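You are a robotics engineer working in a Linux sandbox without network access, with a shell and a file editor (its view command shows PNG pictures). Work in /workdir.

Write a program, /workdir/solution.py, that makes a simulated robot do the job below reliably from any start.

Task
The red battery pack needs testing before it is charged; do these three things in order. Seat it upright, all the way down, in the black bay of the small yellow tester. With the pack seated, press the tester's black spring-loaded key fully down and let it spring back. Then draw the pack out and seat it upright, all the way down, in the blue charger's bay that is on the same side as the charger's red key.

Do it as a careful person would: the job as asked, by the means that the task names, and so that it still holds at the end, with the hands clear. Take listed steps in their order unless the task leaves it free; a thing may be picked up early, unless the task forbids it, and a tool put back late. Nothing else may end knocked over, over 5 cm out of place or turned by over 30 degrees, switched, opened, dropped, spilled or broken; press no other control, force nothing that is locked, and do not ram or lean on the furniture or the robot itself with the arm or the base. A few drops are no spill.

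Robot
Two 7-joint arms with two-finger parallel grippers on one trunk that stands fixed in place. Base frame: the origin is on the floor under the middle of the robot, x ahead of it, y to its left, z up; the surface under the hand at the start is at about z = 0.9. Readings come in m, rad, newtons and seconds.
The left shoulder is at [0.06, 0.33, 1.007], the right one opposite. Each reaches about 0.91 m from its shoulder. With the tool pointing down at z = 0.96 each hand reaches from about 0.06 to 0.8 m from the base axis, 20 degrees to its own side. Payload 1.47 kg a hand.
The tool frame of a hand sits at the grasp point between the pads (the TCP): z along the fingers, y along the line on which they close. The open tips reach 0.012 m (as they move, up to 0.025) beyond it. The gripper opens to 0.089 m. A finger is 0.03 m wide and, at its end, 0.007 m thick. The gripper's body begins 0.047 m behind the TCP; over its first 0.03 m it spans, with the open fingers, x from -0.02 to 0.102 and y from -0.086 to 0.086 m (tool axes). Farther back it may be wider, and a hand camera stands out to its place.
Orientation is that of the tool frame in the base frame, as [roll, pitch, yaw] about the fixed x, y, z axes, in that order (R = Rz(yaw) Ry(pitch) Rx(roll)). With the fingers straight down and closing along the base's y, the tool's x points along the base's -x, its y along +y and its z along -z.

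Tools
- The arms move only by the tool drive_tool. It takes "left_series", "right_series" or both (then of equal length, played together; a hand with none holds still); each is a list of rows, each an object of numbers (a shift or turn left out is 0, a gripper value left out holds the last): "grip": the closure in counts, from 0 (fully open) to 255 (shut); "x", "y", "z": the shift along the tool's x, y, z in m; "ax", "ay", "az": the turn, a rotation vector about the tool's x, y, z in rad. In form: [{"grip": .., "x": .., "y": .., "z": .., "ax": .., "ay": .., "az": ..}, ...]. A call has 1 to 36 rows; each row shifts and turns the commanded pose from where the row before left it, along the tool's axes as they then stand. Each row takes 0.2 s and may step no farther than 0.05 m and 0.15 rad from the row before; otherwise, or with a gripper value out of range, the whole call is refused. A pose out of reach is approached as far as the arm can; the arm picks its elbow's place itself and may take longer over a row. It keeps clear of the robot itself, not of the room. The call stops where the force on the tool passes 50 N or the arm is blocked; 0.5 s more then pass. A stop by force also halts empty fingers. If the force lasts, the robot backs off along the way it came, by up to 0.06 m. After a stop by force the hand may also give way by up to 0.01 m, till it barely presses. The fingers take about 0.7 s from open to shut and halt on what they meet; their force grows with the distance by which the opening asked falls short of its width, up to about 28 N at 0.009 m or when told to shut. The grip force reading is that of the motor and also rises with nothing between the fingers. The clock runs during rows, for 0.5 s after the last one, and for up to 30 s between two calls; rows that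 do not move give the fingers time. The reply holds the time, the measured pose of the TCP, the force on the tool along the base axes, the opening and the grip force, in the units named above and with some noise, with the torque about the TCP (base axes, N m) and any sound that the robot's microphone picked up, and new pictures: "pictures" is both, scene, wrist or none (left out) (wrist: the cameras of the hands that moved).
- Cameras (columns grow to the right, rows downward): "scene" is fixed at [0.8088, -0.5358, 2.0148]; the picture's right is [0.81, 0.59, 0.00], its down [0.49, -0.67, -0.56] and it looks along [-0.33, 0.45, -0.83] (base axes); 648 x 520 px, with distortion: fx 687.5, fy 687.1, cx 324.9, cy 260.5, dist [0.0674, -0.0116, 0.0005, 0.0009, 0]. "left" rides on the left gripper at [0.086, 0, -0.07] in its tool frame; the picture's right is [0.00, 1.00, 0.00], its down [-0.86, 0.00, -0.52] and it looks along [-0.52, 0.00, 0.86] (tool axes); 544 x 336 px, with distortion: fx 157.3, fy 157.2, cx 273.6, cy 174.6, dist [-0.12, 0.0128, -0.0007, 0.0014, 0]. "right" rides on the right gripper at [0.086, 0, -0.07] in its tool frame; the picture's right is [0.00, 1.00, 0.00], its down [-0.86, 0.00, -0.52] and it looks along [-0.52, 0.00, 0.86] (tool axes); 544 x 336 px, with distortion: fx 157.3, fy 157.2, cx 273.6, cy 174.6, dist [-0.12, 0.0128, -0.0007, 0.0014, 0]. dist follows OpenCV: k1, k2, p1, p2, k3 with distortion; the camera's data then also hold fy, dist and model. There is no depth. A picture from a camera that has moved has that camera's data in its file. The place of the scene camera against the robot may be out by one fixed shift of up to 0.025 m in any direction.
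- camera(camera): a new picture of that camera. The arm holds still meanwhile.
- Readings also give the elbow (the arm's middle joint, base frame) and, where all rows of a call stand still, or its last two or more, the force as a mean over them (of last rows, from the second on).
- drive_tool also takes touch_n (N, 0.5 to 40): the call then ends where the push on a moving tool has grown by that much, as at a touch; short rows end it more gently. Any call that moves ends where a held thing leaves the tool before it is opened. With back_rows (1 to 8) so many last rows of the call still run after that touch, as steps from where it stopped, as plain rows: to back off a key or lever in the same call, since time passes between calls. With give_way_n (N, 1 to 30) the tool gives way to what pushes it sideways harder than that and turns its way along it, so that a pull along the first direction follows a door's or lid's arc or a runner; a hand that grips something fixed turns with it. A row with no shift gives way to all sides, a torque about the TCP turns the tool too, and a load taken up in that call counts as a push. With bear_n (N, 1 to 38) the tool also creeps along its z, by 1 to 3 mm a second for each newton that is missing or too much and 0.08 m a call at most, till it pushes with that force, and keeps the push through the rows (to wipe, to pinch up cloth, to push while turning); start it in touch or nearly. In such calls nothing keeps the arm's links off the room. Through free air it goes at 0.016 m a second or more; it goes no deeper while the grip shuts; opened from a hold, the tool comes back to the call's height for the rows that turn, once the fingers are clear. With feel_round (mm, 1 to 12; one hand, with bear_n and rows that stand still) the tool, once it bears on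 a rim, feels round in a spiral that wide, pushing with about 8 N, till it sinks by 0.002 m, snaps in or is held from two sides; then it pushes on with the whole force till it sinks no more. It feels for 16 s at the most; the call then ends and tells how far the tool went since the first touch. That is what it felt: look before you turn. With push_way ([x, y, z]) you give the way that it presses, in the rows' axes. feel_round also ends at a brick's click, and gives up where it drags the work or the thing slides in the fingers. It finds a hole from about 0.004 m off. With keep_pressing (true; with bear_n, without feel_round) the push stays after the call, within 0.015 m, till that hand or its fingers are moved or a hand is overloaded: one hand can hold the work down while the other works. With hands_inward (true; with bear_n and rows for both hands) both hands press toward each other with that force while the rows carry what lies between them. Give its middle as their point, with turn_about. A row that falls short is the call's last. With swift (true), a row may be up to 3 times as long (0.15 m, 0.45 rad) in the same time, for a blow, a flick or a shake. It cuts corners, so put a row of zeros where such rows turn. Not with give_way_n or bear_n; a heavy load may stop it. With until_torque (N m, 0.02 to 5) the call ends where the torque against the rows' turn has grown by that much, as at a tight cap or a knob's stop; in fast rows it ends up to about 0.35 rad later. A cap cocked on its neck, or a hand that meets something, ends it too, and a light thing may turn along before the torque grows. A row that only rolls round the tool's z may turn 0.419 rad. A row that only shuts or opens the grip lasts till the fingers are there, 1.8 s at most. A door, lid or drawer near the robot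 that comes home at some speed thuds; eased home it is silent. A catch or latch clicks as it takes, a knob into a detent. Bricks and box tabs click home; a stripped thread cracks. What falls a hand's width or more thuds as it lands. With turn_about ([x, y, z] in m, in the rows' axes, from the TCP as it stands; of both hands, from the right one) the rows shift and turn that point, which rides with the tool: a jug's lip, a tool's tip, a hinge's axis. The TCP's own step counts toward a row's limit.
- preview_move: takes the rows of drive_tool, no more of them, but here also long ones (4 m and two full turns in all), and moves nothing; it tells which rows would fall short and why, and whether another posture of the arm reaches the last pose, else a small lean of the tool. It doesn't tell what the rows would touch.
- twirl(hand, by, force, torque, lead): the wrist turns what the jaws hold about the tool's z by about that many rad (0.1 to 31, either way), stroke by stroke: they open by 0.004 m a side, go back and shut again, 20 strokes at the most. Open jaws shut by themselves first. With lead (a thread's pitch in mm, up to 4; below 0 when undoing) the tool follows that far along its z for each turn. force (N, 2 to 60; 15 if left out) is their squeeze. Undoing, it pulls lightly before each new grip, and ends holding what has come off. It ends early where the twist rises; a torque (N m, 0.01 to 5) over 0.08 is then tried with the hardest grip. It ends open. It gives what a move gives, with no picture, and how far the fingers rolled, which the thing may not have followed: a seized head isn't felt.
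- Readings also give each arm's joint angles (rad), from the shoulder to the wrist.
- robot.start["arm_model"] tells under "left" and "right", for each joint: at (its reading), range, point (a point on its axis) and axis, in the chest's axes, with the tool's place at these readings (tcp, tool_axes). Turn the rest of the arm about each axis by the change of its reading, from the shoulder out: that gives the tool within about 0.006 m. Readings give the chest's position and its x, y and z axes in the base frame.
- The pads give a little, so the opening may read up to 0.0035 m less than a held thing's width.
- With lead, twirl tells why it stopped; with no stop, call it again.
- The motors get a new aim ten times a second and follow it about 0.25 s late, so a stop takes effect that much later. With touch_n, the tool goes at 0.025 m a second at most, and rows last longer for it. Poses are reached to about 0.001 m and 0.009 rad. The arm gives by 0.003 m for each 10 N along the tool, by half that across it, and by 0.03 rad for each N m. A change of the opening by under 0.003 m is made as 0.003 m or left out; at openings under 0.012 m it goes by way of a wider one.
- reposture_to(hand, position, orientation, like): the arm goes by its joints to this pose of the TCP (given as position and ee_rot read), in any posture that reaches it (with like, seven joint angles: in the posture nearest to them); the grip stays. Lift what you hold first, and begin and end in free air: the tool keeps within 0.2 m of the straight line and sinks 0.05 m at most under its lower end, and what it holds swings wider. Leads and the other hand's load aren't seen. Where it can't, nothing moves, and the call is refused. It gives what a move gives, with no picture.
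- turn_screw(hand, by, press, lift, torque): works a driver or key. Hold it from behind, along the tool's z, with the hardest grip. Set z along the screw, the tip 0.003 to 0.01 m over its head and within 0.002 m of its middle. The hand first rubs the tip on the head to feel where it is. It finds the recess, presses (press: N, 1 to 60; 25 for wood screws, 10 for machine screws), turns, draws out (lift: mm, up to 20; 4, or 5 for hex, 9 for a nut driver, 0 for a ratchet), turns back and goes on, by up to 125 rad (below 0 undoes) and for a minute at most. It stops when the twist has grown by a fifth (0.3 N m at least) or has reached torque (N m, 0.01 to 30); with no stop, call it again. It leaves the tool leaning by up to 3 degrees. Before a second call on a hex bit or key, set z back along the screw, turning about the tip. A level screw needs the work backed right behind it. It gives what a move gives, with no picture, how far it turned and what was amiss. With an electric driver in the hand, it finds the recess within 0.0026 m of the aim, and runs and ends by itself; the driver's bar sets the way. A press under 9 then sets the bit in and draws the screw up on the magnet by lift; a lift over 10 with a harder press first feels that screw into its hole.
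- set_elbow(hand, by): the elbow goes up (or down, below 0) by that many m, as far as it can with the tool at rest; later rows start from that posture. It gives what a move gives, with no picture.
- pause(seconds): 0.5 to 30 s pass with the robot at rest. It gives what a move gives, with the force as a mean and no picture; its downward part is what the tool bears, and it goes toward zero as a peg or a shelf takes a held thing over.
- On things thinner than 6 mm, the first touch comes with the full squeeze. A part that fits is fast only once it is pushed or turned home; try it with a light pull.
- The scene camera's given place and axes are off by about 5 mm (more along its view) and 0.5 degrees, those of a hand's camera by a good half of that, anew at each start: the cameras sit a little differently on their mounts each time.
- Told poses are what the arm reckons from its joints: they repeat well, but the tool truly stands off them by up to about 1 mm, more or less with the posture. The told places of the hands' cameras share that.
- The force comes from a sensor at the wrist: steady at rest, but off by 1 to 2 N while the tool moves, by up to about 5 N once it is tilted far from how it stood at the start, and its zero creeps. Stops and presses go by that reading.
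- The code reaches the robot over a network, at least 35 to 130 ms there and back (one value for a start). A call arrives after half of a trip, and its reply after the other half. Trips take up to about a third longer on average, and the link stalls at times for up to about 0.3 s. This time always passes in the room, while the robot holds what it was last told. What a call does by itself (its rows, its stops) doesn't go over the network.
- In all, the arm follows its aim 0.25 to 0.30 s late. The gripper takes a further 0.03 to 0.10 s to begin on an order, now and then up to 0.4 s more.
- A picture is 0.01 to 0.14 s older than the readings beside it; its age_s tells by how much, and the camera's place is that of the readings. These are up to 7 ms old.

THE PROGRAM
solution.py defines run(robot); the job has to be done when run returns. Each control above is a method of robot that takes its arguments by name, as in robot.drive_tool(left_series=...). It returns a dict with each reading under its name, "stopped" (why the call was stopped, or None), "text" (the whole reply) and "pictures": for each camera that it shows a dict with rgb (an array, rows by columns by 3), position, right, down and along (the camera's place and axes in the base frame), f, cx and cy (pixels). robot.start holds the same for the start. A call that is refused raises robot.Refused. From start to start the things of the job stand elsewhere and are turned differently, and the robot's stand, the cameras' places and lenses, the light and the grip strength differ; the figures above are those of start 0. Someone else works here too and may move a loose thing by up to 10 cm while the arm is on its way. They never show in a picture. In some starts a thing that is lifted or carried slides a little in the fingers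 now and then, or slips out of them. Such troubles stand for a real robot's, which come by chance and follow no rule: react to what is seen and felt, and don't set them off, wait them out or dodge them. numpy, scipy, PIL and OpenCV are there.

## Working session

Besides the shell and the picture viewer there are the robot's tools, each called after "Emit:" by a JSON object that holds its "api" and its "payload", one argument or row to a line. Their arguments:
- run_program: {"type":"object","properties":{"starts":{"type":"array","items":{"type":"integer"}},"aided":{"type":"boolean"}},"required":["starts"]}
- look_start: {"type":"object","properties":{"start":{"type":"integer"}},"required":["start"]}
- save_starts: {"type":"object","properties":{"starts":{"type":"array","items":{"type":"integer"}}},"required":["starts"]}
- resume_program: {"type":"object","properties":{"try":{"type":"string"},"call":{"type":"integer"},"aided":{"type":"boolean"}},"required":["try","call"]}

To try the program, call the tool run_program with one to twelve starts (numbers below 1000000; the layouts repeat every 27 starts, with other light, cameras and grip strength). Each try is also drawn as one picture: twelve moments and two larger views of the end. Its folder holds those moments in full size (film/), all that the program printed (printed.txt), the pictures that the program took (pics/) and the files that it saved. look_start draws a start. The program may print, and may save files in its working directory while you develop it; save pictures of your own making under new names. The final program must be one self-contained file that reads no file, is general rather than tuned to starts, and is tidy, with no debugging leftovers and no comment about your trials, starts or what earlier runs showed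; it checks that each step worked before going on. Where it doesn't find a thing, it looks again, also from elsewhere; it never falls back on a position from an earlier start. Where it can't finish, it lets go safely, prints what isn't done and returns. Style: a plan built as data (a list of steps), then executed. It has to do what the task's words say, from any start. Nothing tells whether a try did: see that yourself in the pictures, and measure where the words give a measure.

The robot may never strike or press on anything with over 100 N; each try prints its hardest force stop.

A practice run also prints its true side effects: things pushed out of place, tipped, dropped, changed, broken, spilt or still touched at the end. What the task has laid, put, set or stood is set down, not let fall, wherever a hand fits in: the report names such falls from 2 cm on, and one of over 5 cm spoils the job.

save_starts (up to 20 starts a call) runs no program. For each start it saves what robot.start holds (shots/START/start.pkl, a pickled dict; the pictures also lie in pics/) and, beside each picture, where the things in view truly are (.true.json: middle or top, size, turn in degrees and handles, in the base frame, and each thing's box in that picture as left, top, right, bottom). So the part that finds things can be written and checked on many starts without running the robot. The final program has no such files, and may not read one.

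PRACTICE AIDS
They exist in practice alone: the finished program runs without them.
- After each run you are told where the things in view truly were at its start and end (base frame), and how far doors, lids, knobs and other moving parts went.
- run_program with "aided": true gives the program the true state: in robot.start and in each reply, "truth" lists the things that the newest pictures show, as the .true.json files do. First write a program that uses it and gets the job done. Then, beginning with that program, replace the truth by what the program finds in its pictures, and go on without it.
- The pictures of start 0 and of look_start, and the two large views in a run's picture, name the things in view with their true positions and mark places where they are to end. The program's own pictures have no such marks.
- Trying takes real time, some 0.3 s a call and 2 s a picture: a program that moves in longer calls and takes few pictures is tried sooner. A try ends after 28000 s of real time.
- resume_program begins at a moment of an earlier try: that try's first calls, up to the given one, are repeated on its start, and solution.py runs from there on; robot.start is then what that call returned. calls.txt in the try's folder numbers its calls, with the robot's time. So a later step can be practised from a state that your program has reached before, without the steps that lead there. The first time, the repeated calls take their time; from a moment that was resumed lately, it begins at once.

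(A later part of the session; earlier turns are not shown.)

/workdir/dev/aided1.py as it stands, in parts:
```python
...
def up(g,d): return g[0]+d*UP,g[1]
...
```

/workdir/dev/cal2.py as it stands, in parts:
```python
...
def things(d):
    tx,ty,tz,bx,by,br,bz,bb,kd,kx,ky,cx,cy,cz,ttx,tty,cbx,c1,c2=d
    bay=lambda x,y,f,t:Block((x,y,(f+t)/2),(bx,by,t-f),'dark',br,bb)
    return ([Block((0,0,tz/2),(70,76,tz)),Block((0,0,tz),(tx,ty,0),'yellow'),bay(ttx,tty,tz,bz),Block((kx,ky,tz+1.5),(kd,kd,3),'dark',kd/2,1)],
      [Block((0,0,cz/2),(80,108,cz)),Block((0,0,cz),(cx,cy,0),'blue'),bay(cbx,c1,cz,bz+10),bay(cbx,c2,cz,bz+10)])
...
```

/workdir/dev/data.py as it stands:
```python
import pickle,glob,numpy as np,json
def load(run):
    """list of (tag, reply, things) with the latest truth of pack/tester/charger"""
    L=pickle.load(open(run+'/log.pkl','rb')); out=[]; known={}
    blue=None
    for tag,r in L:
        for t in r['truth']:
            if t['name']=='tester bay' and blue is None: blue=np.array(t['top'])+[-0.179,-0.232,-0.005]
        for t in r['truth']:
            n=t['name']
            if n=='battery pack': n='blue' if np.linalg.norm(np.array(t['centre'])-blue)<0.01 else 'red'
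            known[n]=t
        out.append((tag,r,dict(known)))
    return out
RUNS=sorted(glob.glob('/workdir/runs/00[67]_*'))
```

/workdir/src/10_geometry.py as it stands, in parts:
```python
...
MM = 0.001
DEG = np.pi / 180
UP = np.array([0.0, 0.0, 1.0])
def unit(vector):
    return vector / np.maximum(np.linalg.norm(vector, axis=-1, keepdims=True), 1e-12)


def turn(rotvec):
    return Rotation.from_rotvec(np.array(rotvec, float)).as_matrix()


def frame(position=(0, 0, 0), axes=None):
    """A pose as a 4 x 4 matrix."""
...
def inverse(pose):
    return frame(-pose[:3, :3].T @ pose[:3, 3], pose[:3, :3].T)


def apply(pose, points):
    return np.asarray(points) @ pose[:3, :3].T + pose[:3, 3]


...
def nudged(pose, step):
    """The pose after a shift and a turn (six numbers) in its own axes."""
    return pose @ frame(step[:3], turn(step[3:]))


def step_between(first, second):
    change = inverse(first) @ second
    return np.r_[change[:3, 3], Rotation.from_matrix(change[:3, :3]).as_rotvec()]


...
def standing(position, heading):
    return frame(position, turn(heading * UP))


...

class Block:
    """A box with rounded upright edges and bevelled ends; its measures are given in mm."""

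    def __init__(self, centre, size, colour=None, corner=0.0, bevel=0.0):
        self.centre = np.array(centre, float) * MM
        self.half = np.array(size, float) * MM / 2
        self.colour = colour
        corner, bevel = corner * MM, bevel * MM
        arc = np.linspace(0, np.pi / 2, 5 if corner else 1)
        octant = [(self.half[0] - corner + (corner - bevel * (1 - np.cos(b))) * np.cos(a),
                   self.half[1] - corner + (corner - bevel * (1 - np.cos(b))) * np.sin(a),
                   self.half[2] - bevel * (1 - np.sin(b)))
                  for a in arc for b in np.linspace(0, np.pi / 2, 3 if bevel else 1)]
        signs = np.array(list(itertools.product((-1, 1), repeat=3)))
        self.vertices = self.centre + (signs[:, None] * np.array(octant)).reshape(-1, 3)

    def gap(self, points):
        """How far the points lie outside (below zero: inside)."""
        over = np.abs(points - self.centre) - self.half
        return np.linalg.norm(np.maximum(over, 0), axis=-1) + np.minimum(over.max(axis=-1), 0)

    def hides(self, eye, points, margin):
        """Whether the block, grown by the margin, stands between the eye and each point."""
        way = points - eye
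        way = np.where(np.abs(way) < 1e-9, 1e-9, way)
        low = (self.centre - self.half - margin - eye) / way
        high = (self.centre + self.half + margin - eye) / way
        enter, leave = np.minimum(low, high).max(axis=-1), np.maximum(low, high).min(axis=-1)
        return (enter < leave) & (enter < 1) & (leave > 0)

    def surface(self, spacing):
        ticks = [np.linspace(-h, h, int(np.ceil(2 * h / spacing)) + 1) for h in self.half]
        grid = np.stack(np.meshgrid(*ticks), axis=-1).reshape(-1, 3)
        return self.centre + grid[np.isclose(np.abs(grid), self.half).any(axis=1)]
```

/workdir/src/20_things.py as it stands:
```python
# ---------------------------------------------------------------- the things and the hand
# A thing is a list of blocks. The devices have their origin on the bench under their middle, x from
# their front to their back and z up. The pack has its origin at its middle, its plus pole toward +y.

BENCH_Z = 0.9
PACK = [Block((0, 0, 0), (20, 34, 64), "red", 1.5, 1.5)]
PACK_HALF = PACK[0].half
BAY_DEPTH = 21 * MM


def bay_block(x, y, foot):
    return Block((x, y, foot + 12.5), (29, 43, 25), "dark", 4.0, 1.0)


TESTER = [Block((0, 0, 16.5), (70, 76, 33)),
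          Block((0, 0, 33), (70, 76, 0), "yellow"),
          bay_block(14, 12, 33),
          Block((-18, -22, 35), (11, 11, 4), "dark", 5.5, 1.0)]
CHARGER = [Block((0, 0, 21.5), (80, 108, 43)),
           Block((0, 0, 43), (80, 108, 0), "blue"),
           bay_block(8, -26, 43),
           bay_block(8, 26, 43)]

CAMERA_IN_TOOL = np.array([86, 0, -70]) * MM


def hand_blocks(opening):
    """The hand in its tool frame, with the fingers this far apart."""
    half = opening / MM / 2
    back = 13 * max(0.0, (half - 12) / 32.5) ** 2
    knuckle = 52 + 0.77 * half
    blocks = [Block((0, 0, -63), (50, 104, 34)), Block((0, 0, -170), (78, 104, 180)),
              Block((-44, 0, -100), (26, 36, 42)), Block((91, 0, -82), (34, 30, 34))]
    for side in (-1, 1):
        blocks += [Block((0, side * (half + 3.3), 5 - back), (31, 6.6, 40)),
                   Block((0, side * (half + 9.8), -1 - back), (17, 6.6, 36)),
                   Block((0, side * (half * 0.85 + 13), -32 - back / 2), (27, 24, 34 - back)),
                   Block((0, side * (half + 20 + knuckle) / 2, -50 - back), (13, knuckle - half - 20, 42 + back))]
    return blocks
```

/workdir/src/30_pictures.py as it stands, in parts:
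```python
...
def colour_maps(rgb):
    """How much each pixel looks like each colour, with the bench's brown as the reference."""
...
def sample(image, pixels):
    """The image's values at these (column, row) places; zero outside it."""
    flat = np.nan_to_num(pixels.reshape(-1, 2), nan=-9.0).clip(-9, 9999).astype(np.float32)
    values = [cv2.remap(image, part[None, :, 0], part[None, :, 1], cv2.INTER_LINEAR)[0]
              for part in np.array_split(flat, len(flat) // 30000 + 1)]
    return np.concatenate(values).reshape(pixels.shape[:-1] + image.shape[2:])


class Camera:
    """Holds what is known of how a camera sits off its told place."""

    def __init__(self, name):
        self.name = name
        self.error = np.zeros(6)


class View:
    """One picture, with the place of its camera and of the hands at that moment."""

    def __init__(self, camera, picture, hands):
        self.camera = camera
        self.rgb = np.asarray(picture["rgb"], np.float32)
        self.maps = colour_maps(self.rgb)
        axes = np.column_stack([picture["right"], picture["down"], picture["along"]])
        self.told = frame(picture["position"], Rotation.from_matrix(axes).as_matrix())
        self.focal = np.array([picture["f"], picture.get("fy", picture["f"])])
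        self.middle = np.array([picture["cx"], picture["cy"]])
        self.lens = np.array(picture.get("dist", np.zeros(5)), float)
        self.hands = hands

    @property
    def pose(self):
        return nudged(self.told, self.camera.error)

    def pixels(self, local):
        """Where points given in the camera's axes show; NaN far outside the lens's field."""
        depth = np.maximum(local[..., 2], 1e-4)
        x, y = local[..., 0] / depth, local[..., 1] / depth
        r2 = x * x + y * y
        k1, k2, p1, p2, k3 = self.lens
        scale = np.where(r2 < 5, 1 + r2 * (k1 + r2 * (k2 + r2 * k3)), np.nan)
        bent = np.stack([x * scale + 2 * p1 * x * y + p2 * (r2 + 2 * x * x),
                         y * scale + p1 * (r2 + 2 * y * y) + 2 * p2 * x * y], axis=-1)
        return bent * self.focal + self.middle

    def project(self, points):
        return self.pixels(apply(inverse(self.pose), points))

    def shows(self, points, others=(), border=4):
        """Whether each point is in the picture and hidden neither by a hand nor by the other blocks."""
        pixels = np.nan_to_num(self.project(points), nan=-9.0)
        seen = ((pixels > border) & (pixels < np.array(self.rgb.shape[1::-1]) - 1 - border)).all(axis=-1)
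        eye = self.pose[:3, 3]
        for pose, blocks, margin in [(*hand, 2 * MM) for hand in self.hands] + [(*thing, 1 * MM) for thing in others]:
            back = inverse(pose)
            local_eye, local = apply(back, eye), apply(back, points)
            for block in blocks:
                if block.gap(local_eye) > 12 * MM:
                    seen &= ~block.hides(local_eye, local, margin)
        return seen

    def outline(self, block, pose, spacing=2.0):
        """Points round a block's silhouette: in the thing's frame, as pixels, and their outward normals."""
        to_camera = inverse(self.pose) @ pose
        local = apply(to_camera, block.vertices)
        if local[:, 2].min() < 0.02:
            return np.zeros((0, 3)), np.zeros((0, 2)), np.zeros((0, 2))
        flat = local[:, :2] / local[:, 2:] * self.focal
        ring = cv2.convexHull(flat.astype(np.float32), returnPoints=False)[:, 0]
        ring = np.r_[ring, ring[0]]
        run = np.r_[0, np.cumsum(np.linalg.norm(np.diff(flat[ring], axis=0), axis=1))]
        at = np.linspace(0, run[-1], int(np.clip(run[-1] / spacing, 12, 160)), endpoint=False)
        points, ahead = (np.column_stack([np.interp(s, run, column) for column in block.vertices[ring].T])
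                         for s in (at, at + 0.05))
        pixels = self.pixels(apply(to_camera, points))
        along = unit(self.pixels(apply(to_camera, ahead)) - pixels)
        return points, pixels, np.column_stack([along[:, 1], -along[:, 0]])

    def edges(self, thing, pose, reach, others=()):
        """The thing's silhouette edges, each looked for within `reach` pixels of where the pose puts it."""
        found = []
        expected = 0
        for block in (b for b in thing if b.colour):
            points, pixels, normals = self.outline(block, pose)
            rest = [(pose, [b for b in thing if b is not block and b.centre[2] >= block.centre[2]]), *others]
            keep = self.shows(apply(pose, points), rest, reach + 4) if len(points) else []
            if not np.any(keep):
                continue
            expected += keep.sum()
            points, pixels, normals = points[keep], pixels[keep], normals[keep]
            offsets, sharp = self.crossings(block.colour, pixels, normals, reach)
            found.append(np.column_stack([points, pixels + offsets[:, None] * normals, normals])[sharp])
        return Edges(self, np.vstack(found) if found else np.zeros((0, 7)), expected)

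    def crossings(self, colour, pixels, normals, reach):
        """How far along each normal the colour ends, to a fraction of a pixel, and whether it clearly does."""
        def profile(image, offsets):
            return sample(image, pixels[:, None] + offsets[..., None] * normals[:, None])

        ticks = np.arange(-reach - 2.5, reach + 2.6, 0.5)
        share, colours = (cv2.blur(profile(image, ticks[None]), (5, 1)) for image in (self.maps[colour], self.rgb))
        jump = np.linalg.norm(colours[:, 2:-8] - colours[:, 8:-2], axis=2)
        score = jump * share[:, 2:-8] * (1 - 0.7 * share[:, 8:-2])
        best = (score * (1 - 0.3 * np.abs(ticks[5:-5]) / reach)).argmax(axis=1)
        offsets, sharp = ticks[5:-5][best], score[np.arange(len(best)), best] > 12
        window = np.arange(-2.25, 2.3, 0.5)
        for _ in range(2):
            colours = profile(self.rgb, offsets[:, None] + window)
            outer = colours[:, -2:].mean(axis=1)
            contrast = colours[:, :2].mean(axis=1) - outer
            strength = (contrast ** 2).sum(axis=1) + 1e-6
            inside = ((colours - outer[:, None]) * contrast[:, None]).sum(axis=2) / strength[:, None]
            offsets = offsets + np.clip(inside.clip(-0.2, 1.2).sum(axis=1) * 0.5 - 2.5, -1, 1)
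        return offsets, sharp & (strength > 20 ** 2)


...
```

View /workdir/dev/t.png

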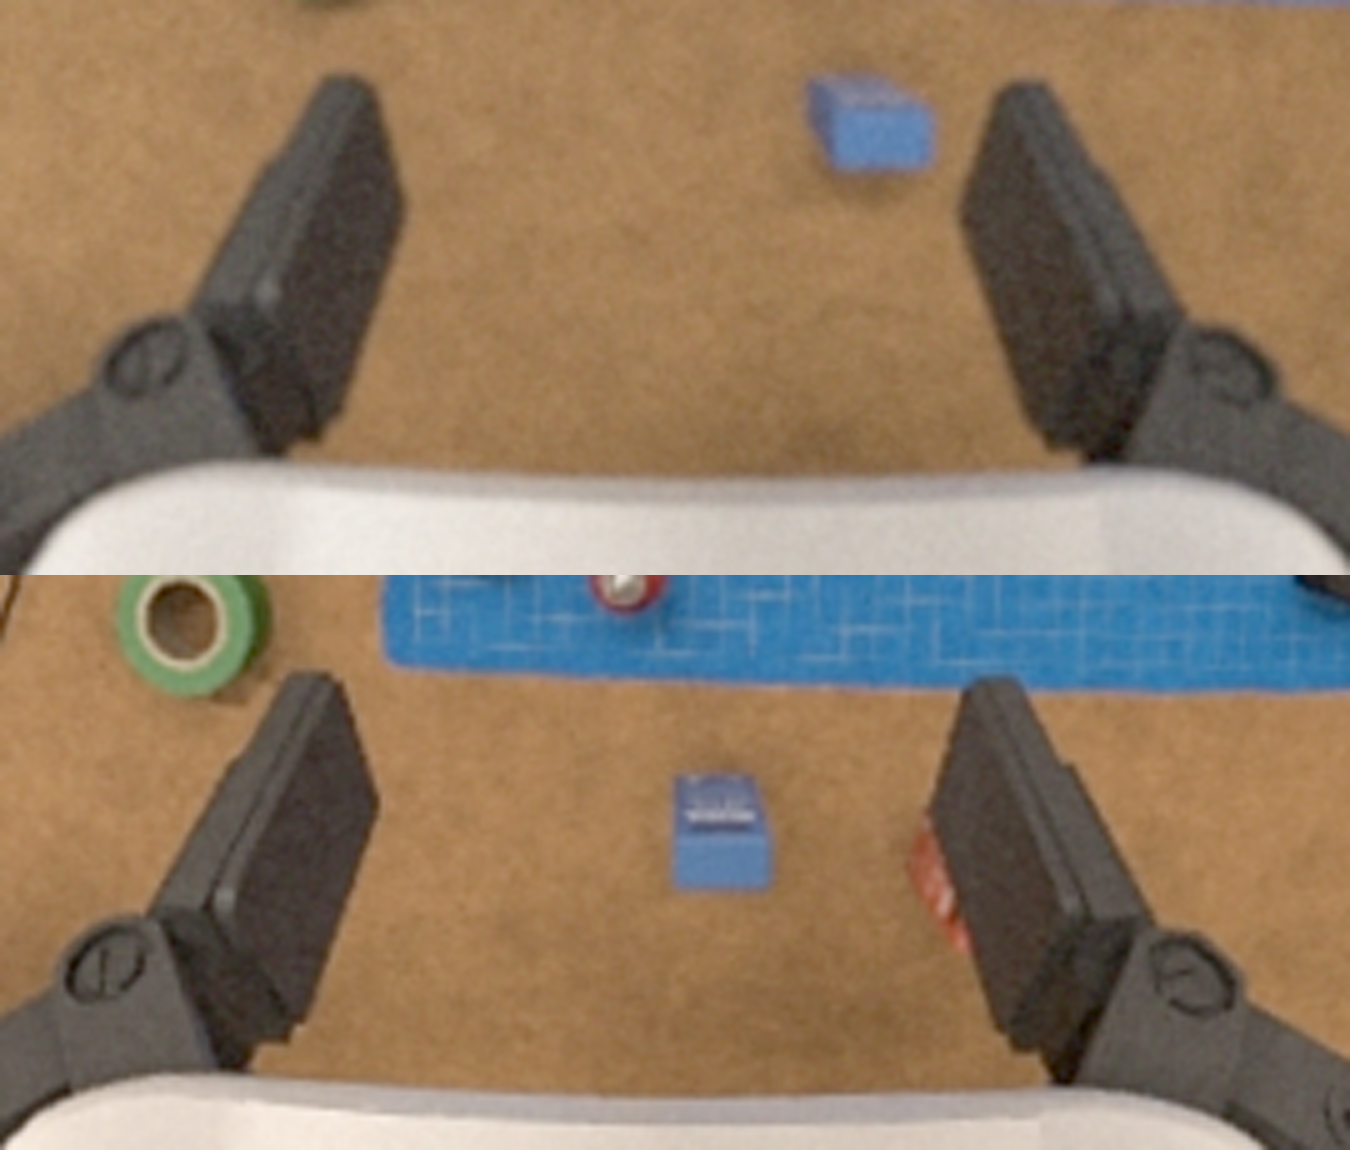

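View /workdir/dev/t2.png

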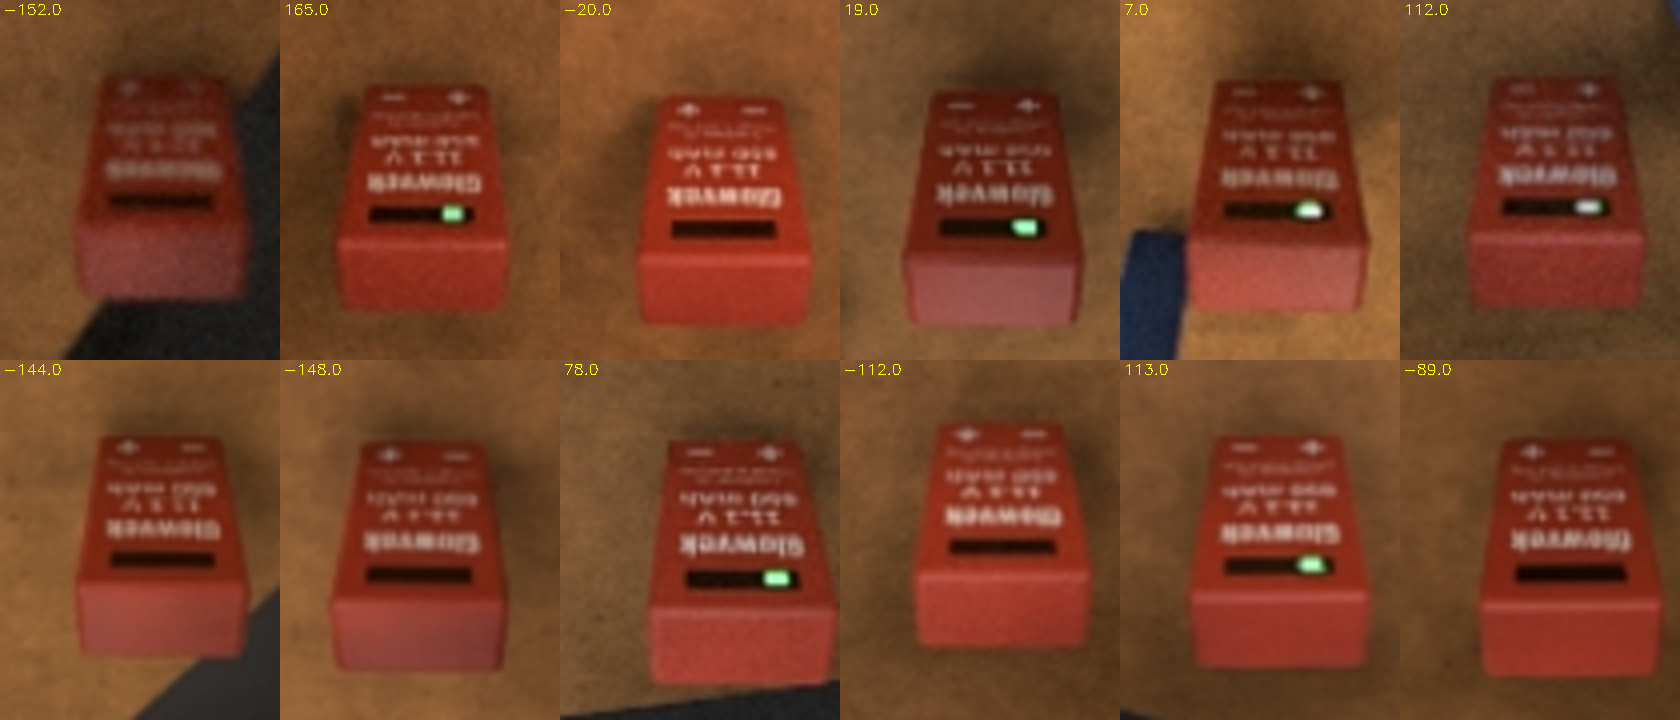

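```bash
cd /workdir && python3 - <<'E'
import re
s=open('src/10_geometry.py').read()
i=s.index('class Block:')
s=s[:i]+'''class Block:
    """A box with rounded upright edges and rounded ends (foot, top); its measures are given in mm."""

    def __init__(self, centre, size, colour=None, corner=0.0, ends=(0.0, 0.0)):
        self.centre = np.array(centre, float) * MM
        self.half = np.array(size, float) * MM / 2
        self.colour = colour
        around = np.linspace(0, np.pi / 2, 5 if corner else 1)
        x, y, z = np.array(size, float) / 2
        quarter = [(x - corner + (corner - end * (1 - np.cos(b))) * np.cos(a),
                    y - corner + (corner - end * (1 - np.cos(b))) * np.sin(a),
                    way * (z - end * (1 - np.sin(b))))
                   for way, end in zip((-1, 1), ends) for a in around
                   for b in np.linspace(0, np.pi / 2, 3 if end else 1)]
        mirrors = np.array([(1, 1, 1), (-1, 1, 1), (1, -1, 1), (-1, -1, 1)])
        self.vertices = self.centre + (mirrors[:, None] * np.array(quarter)).reshape(-1, 3) * MM

    def gap(self, points):
        """How far the points lie outside (below zero: inside)."""
        over = np.abs(points - self.centre) - self.half
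        return np.linalg.norm(np.maximum(over, 0), axis=-1) + np.minimum(over.max(axis=-1), 0)

    def hides(self, eye, points, margin):
        """Whether the block, grown by the margin, stands between the eye and each point."""
        way = points - eye
        way = np.where(np.abs(way) < 1e-9, 1e-9, way)
        low = (self.centre - self.half - margin - eye) / way
        high = (self.centre + self.half + margin - eye) / way
        enter, leave = np.minimum(low, high).max(axis=-1), np.maximum(low, high).min(axis=-1)
        return (enter < leave) & (enter < 1) & (leave > 0)

    def points(self, spacing, inset=0.0):
        """A lattice that fills the block up to the inset."""
        ticks = [np.linspace(-h, h, int(np.ceil(2 * h / spacing)) + 1) for h in np.maximum(self.half - inset, 0)]
        return self.centre + np.stack(np.meshgrid(*ticks), axis=-1).reshape(-1, 3)
'''
open('src/10_geometry.py','w').write(s)

open('src/20_things.py','w').write('''# ---------------------------------------------------------------- the things and the hand
# A shape is a list of blocks. The devices have their origin on the bench under their middle, x from
# their front to their back and z up. The pack has its origin at its middle, the face with its lamp
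# toward -x and so its plus pole toward +y, like the bays.

BENCH_Z = 0.9
BAY_DEPTH = 21 * MM
PACK = Block((0, 0, 0), (20, 34, 64), "red", 1.5, (1.5, 1.5))
TESTER_BAY = Block((14, 12, 45.5), (29.5, 43.5, 25), "dark", 3.7, (0, 2))
TESTER_KEY = Block((-18, -22, 35), (12.6, 12.6, 4), "dark", 6.3, (0, 1))
CHARGER_BAYS = [Block((8, y, 55.5), (29.5, 43.5, 25), "dark", 3.7, (0, 2)) for y in (-26, 26)]
SHAPES = {
    "pack": [PACK],
    "tester": [Block((0, 0, 33), (70, 76, 0), "yellow"), Block((0, 0, 16.5), (70, 76, 33)), TESTER_BAY, TESTER_KEY],
    "charger": [Block((0, 0, 43), (80, 108, 0), "blue"), Block((0, 0, 21.5), (80, 108, 43)), *CHARGER_BAYS],
}

CAMERA_IN_TOOL = np.array([86, 0, -70]) * MM
OPEN_PADS = [Block((0, side * 47.7, -8), (30, 6.5, 38), "dark", 1.0, (0, 1)) for side in (-1, 1)]
PAD_MOUNTS = [Block((0, side * y, z), size) for side in (-1, 1)
              for y, z, size in ((48, -33, (50, 30, 26)), (57, -10, (40, 16, 26)))]


def hand_blocks(opening):
    """The hand in its tool frame, with the fingers this far apart."""
    half = opening / MM / 2
    back = 13 * max(0.0, (half - 12) / 32.5) ** 2
    knuckle = 52 + 0.77 * half
    blocks = [Block((0, 0, -63), (50, 104, 34)), Block((0, 0, -170), (78, 104, 180)),
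              Block((-44, 0, -100), (26, 36, 42)), Block((91, 0, -82), (34, 30, 34))]
    for side in (-1, 1):
        blocks += [Block((0, side * (half + 3.3), 5 - back), (31, 6.6, 40)),
                   Block((0, side * (half + 9.8), -1 - back), (17, 6.6, 36)),
                   Block((0, side * (half * 0.85 + 13), -32 - back / 2), (27, 24, 34 - back)),
                   Block((0, side * (half + 20 + knuckle) / 2, -50 - back), (13, knuckle - half - 20, 42 + back))]
    return blocks


class Estimate:
    """A pose that may differ from its first guess by about `spread` (shifts and turns in its own axes)."""

    def __init__(self, guess, spread):
        self.guess = self.pose = guess
        self.spread = np.array(spread, float) * np.repeat([MM, DEG], 3)


class Thing(Estimate):
    """A shape with its pose: in the base frame, or in the tool frame of the hand that it rides with."""

    def __init__(self, blocks, guess, spread, hand=None):
        super().__init__(guess, spread)
        self.blocks, self.hand = blocks, hand


RESTING = (100, 100, 0.7, 0.1, 0.1, 100)
FREE = (100, 100, 100, 60, 60, 60)
''')

s=open('src/30_pictures.py').read()
i=s.index('class Camera:')
s=s[:i]+'''class View:
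    """One picture, with its camera and with the hands as they stood."""

    def __init__(self, picture, mount, tools, openings):
        self.mount, self.tools = mount, tools
        self.rgb = np.asarray(picture["rgb"], np.float32)
        self.maps = colour_maps(self.rgb)
        axes = np.column_stack([picture["right"], picture["down"], picture["along"]])
        self.told = frame(picture["position"], Rotation.from_matrix(axes).as_matrix())
        self.focal = np.array([picture["f"], picture.get("fy", picture["f"])])
        self.middle = np.array([picture["cx"], picture["cy"]])
        self.lens = np.array(picture.get("dist", np.zeros(5)), float)
        self.hands = {side: Thing(hand_blocks(openings[side]), frame(), FREE, side) for side in tools}

    @property
    def pose(self):
        return self.told @ self.mount.pose

    def place(self, thing):
        return self.tools[thing.hand] @ thing.pose if thing.hand else thing.pose

    def pixels(self, local):
        """Where points given in the camera's axes show; NaN far outside the lens's field."""
        depth = np.maximum(local[..., 2], 1e-4)
        x, y = local[..., 0] / depth, local[..., 1] / depth
        r2 = x * x + y * y
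        k1, k2, p1, p2, k3 = self.lens
        scale = np.where(r2 < 5, 1 + r2 * (k1 + r2 * (k2 + r2 * k3)), np.nan)
        bent = np.stack([x * scale + 2 * p1 * x * y + p2 * (r2 + 2 * x * x),
                         y * scale + p1 * (r2 + 2 * y * y) + 2 * p2 * x * y], axis=-1)
        return bent * self.focal + self.middle

    def project(self, points):
        return self.pixels(apply(inverse(self.pose), points))

    def shows(self, points, covers, border=4):
        """Whether each point is in the picture and clear of the covering things."""
        pixels = np.nan_to_num(self.project(points), nan=-9.0)
        seen = ((pixels > border) & (pixels < np.array(self.rgb.shape[1::-1]) - 1 - border)).all(axis=-1)
        for cover in covers:
            back = inverse(self.place(cover))
            eye, local = apply(back, self.pose[:3, 3]), apply(back, points)
            for block in cover.blocks:
                if block.gap(eye) > 12 * MM:
                    seen &= ~block.hides(eye, local, 1.5 * MM)
        return seen

    def outline(self, block, pose):
        """Points round a block's silhouette: in the thing's frame, as pixels, and their outward normals."""
        to_camera = inverse(self.pose) @ pose
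        local = apply(to_camera, block.vertices)
        if local[:, 2].min() < 0.02:
            return np.zeros((0, 3)), np.zeros((0, 2)), np.zeros((0, 2))
        flat = local[:, :2] / local[:, 2:] * self.focal
        ring = cv2.convexHull(flat.astype(np.float32), returnPoints=False)[:, 0]
        ring = np.r_[ring, ring[0]]
        run = np.r_[0, np.cumsum(np.linalg.norm(np.diff(flat[ring], axis=0), axis=1))]
        at = np.linspace(0, run[-1], int(np.clip(run[-1] / 2, 12, 160)), endpoint=False)
        points, ahead = (np.column_stack([np.interp(s, run, column) for column in block.vertices[ring].T])
                         for s in (at, at + 0.05))
        pixels = self.pixels(apply(to_camera, points))
        along = unit(self.pixels(apply(to_camera, ahead)) - pixels)
        return points, pixels, np.column_stack([along[:, 1], -along[:, 0]])

    def crossings(self, colour, pixels, normals, reach):
        """How far along each normal the colour ends, to a fraction of a pixel, and whether it clearly does."""
        def profile(image, offsets):
            return sample(image, pixels[:, None] + offsets[..., None] * normals[:, None])

        ticks = np.arange(-reach - 2.5, reach + 2.6, 0.5)
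        share, colours = (cv2.blur(profile(image, ticks[None]), (5, 1)) for image in (self.maps[colour], self.rgb))
        jump = np.linalg.norm(colours[:, 2:-8] - colours[:, 8:-2], axis=2)
        score = jump * share[:, 2:-8] * (1 - 0.7 * share[:, 8:-2])
        best = (score * (1 - 0.3 * np.abs(ticks[5:-5]) / reach)).argmax(axis=1)
        offsets, sharp = ticks[5:-5][best], score[np.arange(len(best)), best] > 12
        window = np.arange(-2.25, 2.3, 0.5)
        for _ in range(2):
            colours = profile(self.rgb, offsets[:, None] + window)
            outer = colours[:, -2:].mean(axis=1)
            contrast = colours[:, :2].mean(axis=1) - outer
            strength = (contrast ** 2).sum(axis=1) + 1e-6
            inside = ((colours - outer[:, None]) * contrast[:, None]).sum(axis=2) / strength[:, None]
            offsets = offsets + np.clip(inside.clip(-0.2, 1.2).sum(axis=1) * 0.5 - 2.5, -1, 1)
        return offsets, sharp & (strength > 20 ** 2)


class Sighting:
    """The edges of one thing as found in one view."""

    def __init__(self, view, thing, covers):
        self.view, self.thing, self.covers = view, thing, covers
        self.expected = 0
        self.points, self.pixels, self.normals = np.zeros((0, 3)), np.zeros((0, 2)), np.zeros((0, 2))

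    def trace(self, reach):
        """Look for each edge within `reach` pixels of where the thing's pose puts it."""
        view, thing = self.view, self.thing
        pose, found, self.expected = view.place(thing), [np.zeros((0, 7))], 0
        for block in (b for b in thing.blocks if b.colour):
            points, pixels, normals = view.outline(block, pose)
            rest = [b for b in thing.blocks if b is not block and b.colour and b.half[2] > 0]
            covers = [Thing(rest, thing.pose, FREE, thing.hand), *self.covers]
            keep = view.shows(apply(pose, points), covers, reach + 4)
            if keep.any():
                self.expected += keep.sum()
                points, pixels, normals = points[keep], pixels[keep], normals[keep]
                offsets, sharp = view.crossings(block.colour, pixels, normals, reach)
                found.append(np.column_stack([points, pixels + offsets[:, None] * normals, normals])[sharp])
        self.points, self.pixels, self.normals = np.split(np.vstack(found), [3, 5], axis=1)

    def misses(self):
        """By how many pixels the thing overlaps each edge, and how a nudge of thing or camera changes that."""
        to_camera = inverse(self.view.pose) @ self.view.place(self.thing)
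        local = apply(to_camera, self.points)
        misses = [np.nan_to_num(((self.view.pixels(local + shift) - self.pixels) * self.normals).sum(axis=1), nan=50)
                  for shift in np.vstack([np.zeros(3), 1e-5 * np.eye(3)])]
        slope = (np.column_stack(misses[1:]) - misses[0][:, None]) / 1e-5
        own = slope @ to_camera[:3, :3]
        return misses[0], {self.thing: np.hstack([own, np.cross(self.points, own)]),
                           self.view.mount: -np.hstack([slope, np.cross(local, slope)])}


def agreement(sightings):
    """The share of the expected edges that lie where the poses put them; little in view counts against it."""
    hits = sum((np.abs(sighting.misses()[0]) < 1.0).sum() for sighting in sightings)
    return hits / max(sum(sighting.expected for sighting in sightings), 30)


def fit(sightings, free, reaches=(8, 6, 4, 2.5, 2)):
    """Move the free estimates till the outlines lie on the edges in the pictures; returns their agreement."""
    stiffness = np.concatenate([estimate.spread for estimate in free]) ** -2.0
    for reach in reaches:
        for sighting in sightings:
            sighting.trace(reach)
        for softness in (reach / 2, reach / 3, reach / 4):
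            matrix = np.diag(stiffness)
            pull = stiffness * np.concatenate([step_between(estimate.guess, estimate.pose) for estimate in free])
            for sighting in sightings:
                misses, slopes = sighting.misses()
                slope = np.hstack([slopes.get(estimate, np.zeros((len(misses), 6))) for estimate in free])
                weighted = slope.T / (1 + (misses / softness) ** 2) / max(1.0, softness) ** 2
                matrix += weighted @ slope
                pull += weighted @ misses
            for estimate, step in zip(free, np.linalg.solve(matrix, -pull).reshape(-1, 6)):
                estimate.pose = nudged(estimate.pose, step)
    return agreement(sightings)
'''
open('src/30_pictures.py','w').write(s)

open('dev/lib.py','w').write('''import glob,sys,time
for _f in sorted(glob.glob('/workdir/src/*.py')): exec(compile(open(_f).read(),_f,'exec'))
from data import *
np.set_printoptions(precision=2,suppress=True,linewidth=200)
SC=np.repeat([MM,DEG],3)
def tool(r,h): return frame(r[h+'_position'],Rotation.from_euler('xyz',r[h+'_ee_rot']).as_matrix())
def mkview(cams,r,c):
    v=View(r['pictures'][c],cams[c],{h:tool(r,h) for h in('left','right')},{h:r[h+'_gripper_width'] for h in('left','right')}); v.name=c; return v
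def mkcams(): return {'left':Estimate(frame(),(3,3,5,.25,.25,.25)),'right':Estimate(frame(),(3,3,5,.25,.25,.25)),'scene':Estimate(frame(),(15,15,15,.5,.5,.5))}
def true_poses(k):
    def dev(t,off):
        hd=(t['yaw']+90)*DEG; p=np.array(t['top'])-turn(hd*UP)@off; p[2]=0.9; return standing(p,hd)
    t=k['red']
    return {'tester':dev(k['tester bay'],[.014,.012,0]),'charger':dev(k['charger right bay'],[.008,-.026,0]),'pack':standing(t['centre'],(t['yaw']+90)*DEG)}
def true_things(k): return {n:Thing(SHAPES[n],p,RESTING) for n,p in true_poses(k).items()}
def draw(v,things,box=None,scale=4,E=(),gamma=0.7):
    im=cv2.resize((255*(v.rgb[:,:,::-1]/255)**gamma).astype(np.uint8),None,fx=scale,fy=scale,interpolation=cv2.INTER_CUBIC); allp=[]
    for t in things:
        for b in t.blocks:
            if not b.colour: continue
            pts,px,n=v.outline(b,v.place(t))
            for q in px:
                if np.isfinite(q).all(): cv2.circle(im,tuple(((q+.5)*scale).astype(int)),1,(255,255,255),-1); allp.append(q)
    for e in E:
        for q in e.pixels: cv2.circle(im,tuple(((q+.5)*scale).astype(int)),1,(0,255,0),-1)
    if box:
        box=np.array([box,box]) if np.isscalar(box) else np.array(box)
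        c=np.mean(allp,0) if allp else np.array([270,170]); x,y=np.clip(c-box/2,0,np.array(v.rgb.shape[1::-1])-box).astype(int)
        im=im[y*scale:(y+box[1])*scale,x*scale:(x+box[0])*scale]
    return np.ascontiguousarray(im)
def label(im,t): cv2.putText(im,str(t),(3,14),0,0.5,(0,255,255),1); return im
def sheet(ims,cols,path='/workdir/dev/t.png'):
    H=max(i.shape[0] for i in ims);W=max(i.shape[1] for i in ims)
    ims=[cv2.copyMakeBorder(i,0,H-i.shape[0],0,W-i.shape[1],0) for i in ims]
    while len(ims)%cols: ims.append(ims[0]*0)
    cv2.imwrite(path,np.vstack([np.hstack(ims[k:k+cols]) for k in range(0,len(ims),cols)]))
''')
E
cat > dev/cal3.py <<'E'
# joint fit of model dimensions (devices, pack, pads) and camera mounts against the truth
from lib import *
P=dict(tx=70,ty=76,tz=33,bx=29.5,by=43.5,br=3.7,bz=58,bb=2,kd=12.6,cx=80,cy=108,cz=43,px=20,py=34,pz=64,pr=1.5,pe=1.5,fx=30,fx0=0,fin=44.45,fout=51,ftip=11)
names=list(P); d0=np.array(list(P.values()),float)
def shapes(d):
    g=dict(zip(names,d)); globals().update({'_'+k:v for k,v in g.items()})
    bay=lambda x,y,f,t:Block((x,y,(f+t)/2),(_bx,_by,t-f),'dark',_br,(0,_bb))
    return dict(tester=[Block((0,0,_tz),(_tx,_ty,0),'yellow'),bay(14,12,_tz,_bz),Block((-18,-22,35),(_kd,_kd,4),'dark',_kd/2,(0,1))],
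      charger=[Block((0,0,_cz),(_cx,_cy,0),'blue'),bay(8,-26,_cz,_bz+10),bay(8,26,_cz,_bz+10)],
      pack=[Block((0,0,0),(_px,_py,_pz),'red',_pr,(_pe,_pe))],
      pads=[Block((_fx0,s*(_fin+_fout)/2,(_ftip-27)/2),(_fx,_fout-_fin,_ftip+27),'dark',1,(0,1)) for s in(-1,1)])
M=pickle.load(open('mounts.pkl','rb')); sets=[]
for run in sorted(glob.glob('/workdir/runs/007_*')):
    cams=mkcams(); V={'left':[],'right':[]}
    for tag,r,k in load(run):
        if tag in('start','survey','tester_look','label_look','g1_above','g1_at','charger_look','s1_near','s2_near','s1_up','key_above','g2_above','s2_up'):
            for c in (r.get('pictures') or {}):
                if c!='scene' and (run,c) in M: V[c].append((tag,mkview(cams,r,c),true_things(k),r[c+'_gripper_width']))
    for c,vs in V.items():
        if vs:
            cams[c].pose=nudged(frame(),M[run,c]); sets.append((run,c,cams[c],vs))
            for _,v,_,_ in vs: v.maps={k:v.maps[k].astype(np.float32) for k in('red','yellow','blue','dark')}
d=d0.copy(); n=len(d)
for it in range(5):
    th=shapes(d); dth=[shapes(d+0.05*np.eye(n)[j]) for j in range(n)]; N=n+6*len(sets); H=np.zeros((N,N)); g=np.zeros(N); per={}
    for si,(run,c,cam,vs) in enumerate(sets):
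        for tag,v,T,w in vs:
            for name in th:
                if name=='pads' and (w<0.088 or tag not in('start','survey','tester_look')): continue
                if name=='pack' and tag not in('start','survey','label_look','g1_above','g1_at'): continue
                for bi,b in enumerate(th[name]):
                    if name=='pads': t=Thing([b],frame(),FREE,c); cov=[Thing(PAD_MOUNTS,frame(),FREE,c)]
                    else:
                        t=Thing([b],T[name].pose,FREE); cov=[*v.hands.values(),*[x for k,x in T.items() if k!=name],Thing([x for x in th[name] if x is not b and x.half[2]>0],t.pose,FREE)]
                    e=Sighting(v,t,cov); e.trace(2.5)
                    if len(e.points)<5: continue
                    r,sl=e.misses(); J=np.zeros((len(r),N)); J[:,n+6*si:n+6*si+6]=sl[cam]
                    # vertex that supports each edge point: the outermost along its normal
                    vp=v.project(apply(v.place(t),b.vertices)); near=np.nan_to_num(e.normals@vp.T,nan=-1e9).argmax(1)
                    for j in range(n):
                        dv=(dth[j][name][bi].vertices-b.vertices)[near]; J[:,j]=(sl[t][:,:3]*dv).sum(1)/0.05
                    wt=1/(1+(r/0.5)**2); H+=J.T@(J*wt[:,None]); g+=J.T@(wt*r); per.setdefault((name,bi),[]).append(r)
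    pri=np.r_[np.ones(n)*3,np.tile([1/.004]*3+[1/.004]*3,len(sets))**2*3]
    x0=np.r_[d-d0,np.concatenate([step_between(frame(),s[2].pose) for s in sets])]
    dx=-np.linalg.solve(H+np.diag(pri),g+pri*x0); d+=dx[:n]
    for si,s in enumerate(sets): s[2].pose=nudged(s[2].pose,dx[n+6*si:n+6*si+6])
print(dict(zip(names,d.round(2).tolist())))
print({k:(float(np.median(np.abs(np.concatenate(v))).round(2)),len(np.concatenate(v))) for k,v in per.items()})
E=np.array([step_between(frame(),s[2].pose) for s in sets]); print(E.std(0)/SC,E.mean(0)/SC)
pickle.dump({(s[0],s[1]):e for s,e in zip(sets,E)},open('mounts2.pkl','wb'))
ims=[]
for run,c,cam,vs in sets[:2]:
    tag,v,p,w=vs[1]; t=Thing(th['pads'],frame(),FREE,c); e=Sighting(v,t,[Thing(PAD_MOUNTS,frame(),FREE,c)]); e.trace(2.5)
    ims.append(draw(v,[t],(240,90),5,[e]))
sheet(ims,1)
E
cd dev && time python3 cal3.py
```

```text
{'tx': 70.22, 'ty': 75.77, 'tz': 32.71, 'bx': 28.55, 'by': 43.75, 'br': 2.24, 'bz': 55.82, 'bb': -0.23, 'kd': 12.34, 'cx': 79.49, 'cy': 107.33, 'cz': 42.91, 'px': 18.95, 'py': 33.27, 'pz': 65.36, 'pr': 2.01, 'pe': 1.93, 'fx': 29.91, 'fx0': -0.49, 'fin': 44.72, 'fout': 51.8, 'ftip': 11.2}
{('tester', 0): (0.2, 9858), ('charger', 0): (0.18, 11889), ('charger', 1): (0.39, 8285), ('charger', 2): (0.46, 7991), ('pack', 0): (0.57, 4075), ('pads', 0): (0.61, 1299), ('pads', 1): (0.45, 1379), ('tester', 1): (0.44, 5625), ('tester', 2): (0.19, 1628)}
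[2.18 2.01 4.15 0.16 0.21 0.21] [-0.46  0.37 -0.04 -0.1   0.06 -0.04]
real	0m19.774s
user	0m31.790s
sys	0m1.015s
```

View /workdir/dev/t.png

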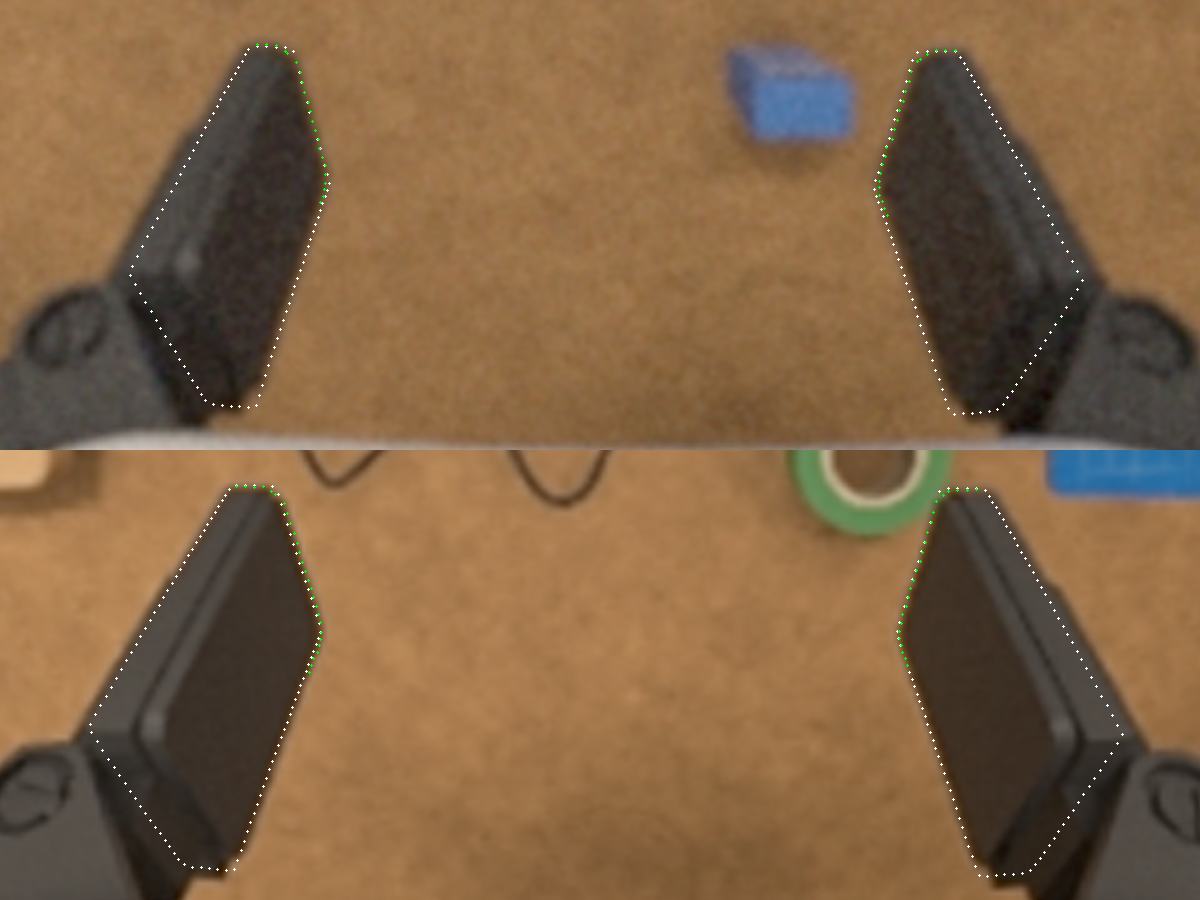

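```bash
cd /workdir/dev && cat > t1.py <<'E'
from lib import *
M=pickle.load(open('mounts2.pkl','rb')); ims=[]
for run in ['/workdir/runs/007_start3','/workdir/runs/007_start17']:
    cams=mkcams()
    for c in('left','right'):
        if (run,c) in M: cams[c].pose=nudged(frame(),M[run,c])
    seen=set()
    for tag,r,k in load(run):
        for c in (r.get('pictures') or {}):
            if c=='scene' or tag in seen: continue
            for t0,name,box in(('tester_look','tester',90),('charger_look','charger',90),('g1_above','pack',90),('g1_at','pack',90)):
                if tag==t0:
                    seen.add(tag); v=mkview(cams,r,c); T=true_things(k); e=Sighting(v,T[name],list(v.hands.values())); e.trace(2.5)
                    ims.append(label(draw(v,[T[name]],box,5,[e],0.55),tag))
sheet(ims,4)
E
python3 t1.py
```

```text
(no output)
```

View /workdir/dev/t.png

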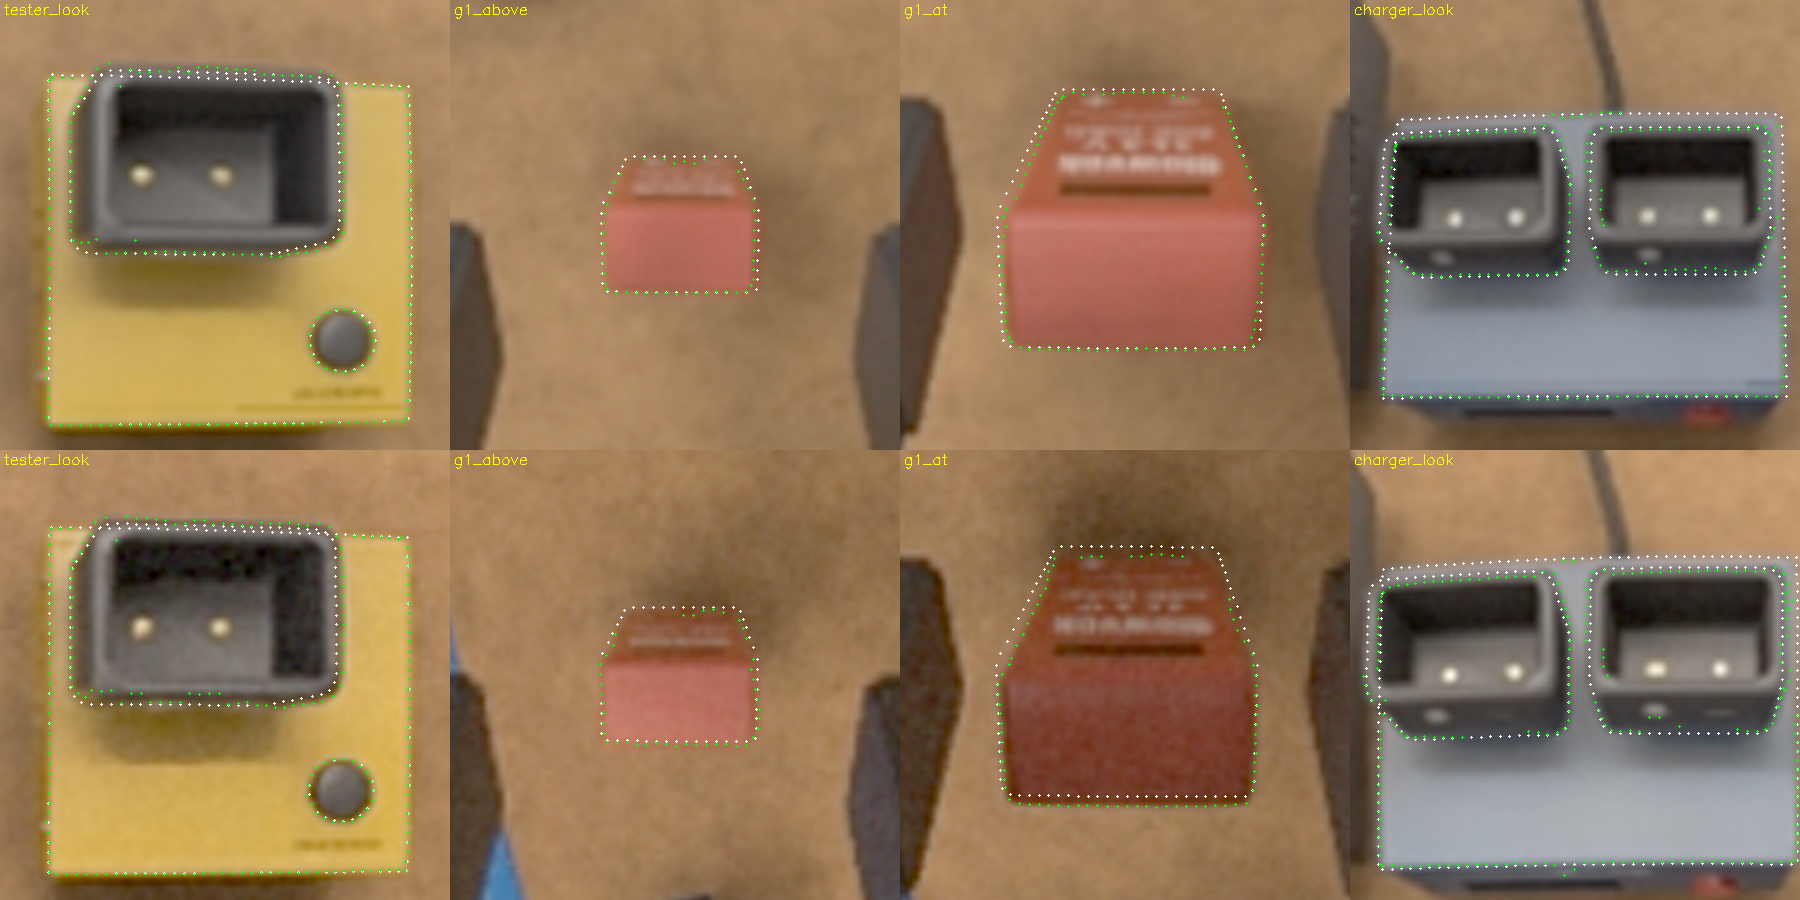

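```bash
cd /workdir && python3 - <<'E'
s=open('src/20_things.py').read()
a=s.index('PAD_MOUNTS'); b=s.index('def hand_blocks')
s=s[:a]+'PAD_BACKS = [Block((0, side * 57, -18), (31, 20, 42)) for side in (-1, 1)]\n\n\n'+s[b:]
open('src/20_things.py','w').write(s)
E
cd dev && sed -i 's/PAD_MOUNTS/PAD_BACKS/g; s/bx=29.5,by=43.5,br=3.7,bz=58,bb=2/bx=29.5,by=43.5,br=3.7,bz=58,bb=2/' cal3.py && python3 - <<'E'
s=open('cal3.py').read()
s=s.replace("    x0=np.r_[d-d0","    for k in('bz','pz','br','pr'): pri[names.index(k)]=1e5\n    x0=np.r_[d-d0")
s=s.replace("sheet(ims,1)","""sheet(ims,1)
res=[];dif=[]
for run,c,cam,vs in sets:
    before=cam.pose.copy(); S=[Sighting(v,Thing(th['pads'],frame(),FREE,c),[Thing(PAD_BACKS,frame(),FREE,c)]) for tag,v,p,w in vs[:2]]
    cam.guess=before; cam.spread=np.array([5,5,5,.01,.01,.01])*SC; fit(S,[cam],(3,2,2)); res.append(np.median(np.abs(np.concatenate([s.misses()[0] for s in S])))); dif.append(step_between(before,cam.pose)[:3]*1000)
print('pads alone',np.round(res,2)); print(np.array(dif).T)
""")
open('cal3.py','w').write(s)
E
python3 cal3.py
```

```text
{'tx': 70.19, 'ty': 75.76, 'tz': 33.03, 'bx': 28.84, 'by': 44.48, 'br': 3.7, 'bz': 58.0, 'bb': 2.81, 'kd': 12.33, 'cx': 79.51, 'cy': 107.29, 'cz': 43.27, 'px': 18.93, 'py': 33.08, 'pz': 64.0, 'pr': 1.5, 'pe': 0.8, 'fx': 30.01, 'fx0': -0.28, 'fin': 44.66, 'fout': 52.68, 'ftip': 10.84}
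{('tester', 0): (0.2, 9803), ('tester', 1): (0.48, 5582), ('charger', 0): (0.19, 11780), ('charger', 1): (0.4, 8217), ('charger', 2): (0.48, 7799), ('pack', 0): (0.6, 4063), ('pads', 0): (0.46, 2899), ('pads', 1): (0.43, 2679), ('tester', 2): (0.2, 1625)}
[2.14 1.95 4.1  0.16 0.19 0.22] [-0.48  0.36 -0.29 -0.1   0.06 -0.05]
pads alone [0.29 0.37 0.44 0.66 0.19 0.35 0.45 0.51 0.35 0.33 0.59 0.23 0.49 0.23 0.46 0.45 0.28 0.49 0.56]
[[-0.16 -0.1  -0.13  0.99 -0.16 -0.23 -0.09  0.18 -0.52 -0.11 -0.29 -0.04 -0.18  0.07  0.09  0.04  0.07 -0.12  0.21]
 [ 0.54 -0.27 -0.02 -0.83 -0.26  0.25  0.19 -0.84  0.46  0.1  -0.54  0.14  0.13  0.39  0.14 -0.07  0.01  0.33  0.19]
 [ 0.74 -0.19  0.37 -0.39 -0.24  0.07 -0.27 -0.07  0.68 -0.93  0.16 -0.21 -0.08  0.06 -0.09  0.61 -0.08 -0.22 -0.05]]
```

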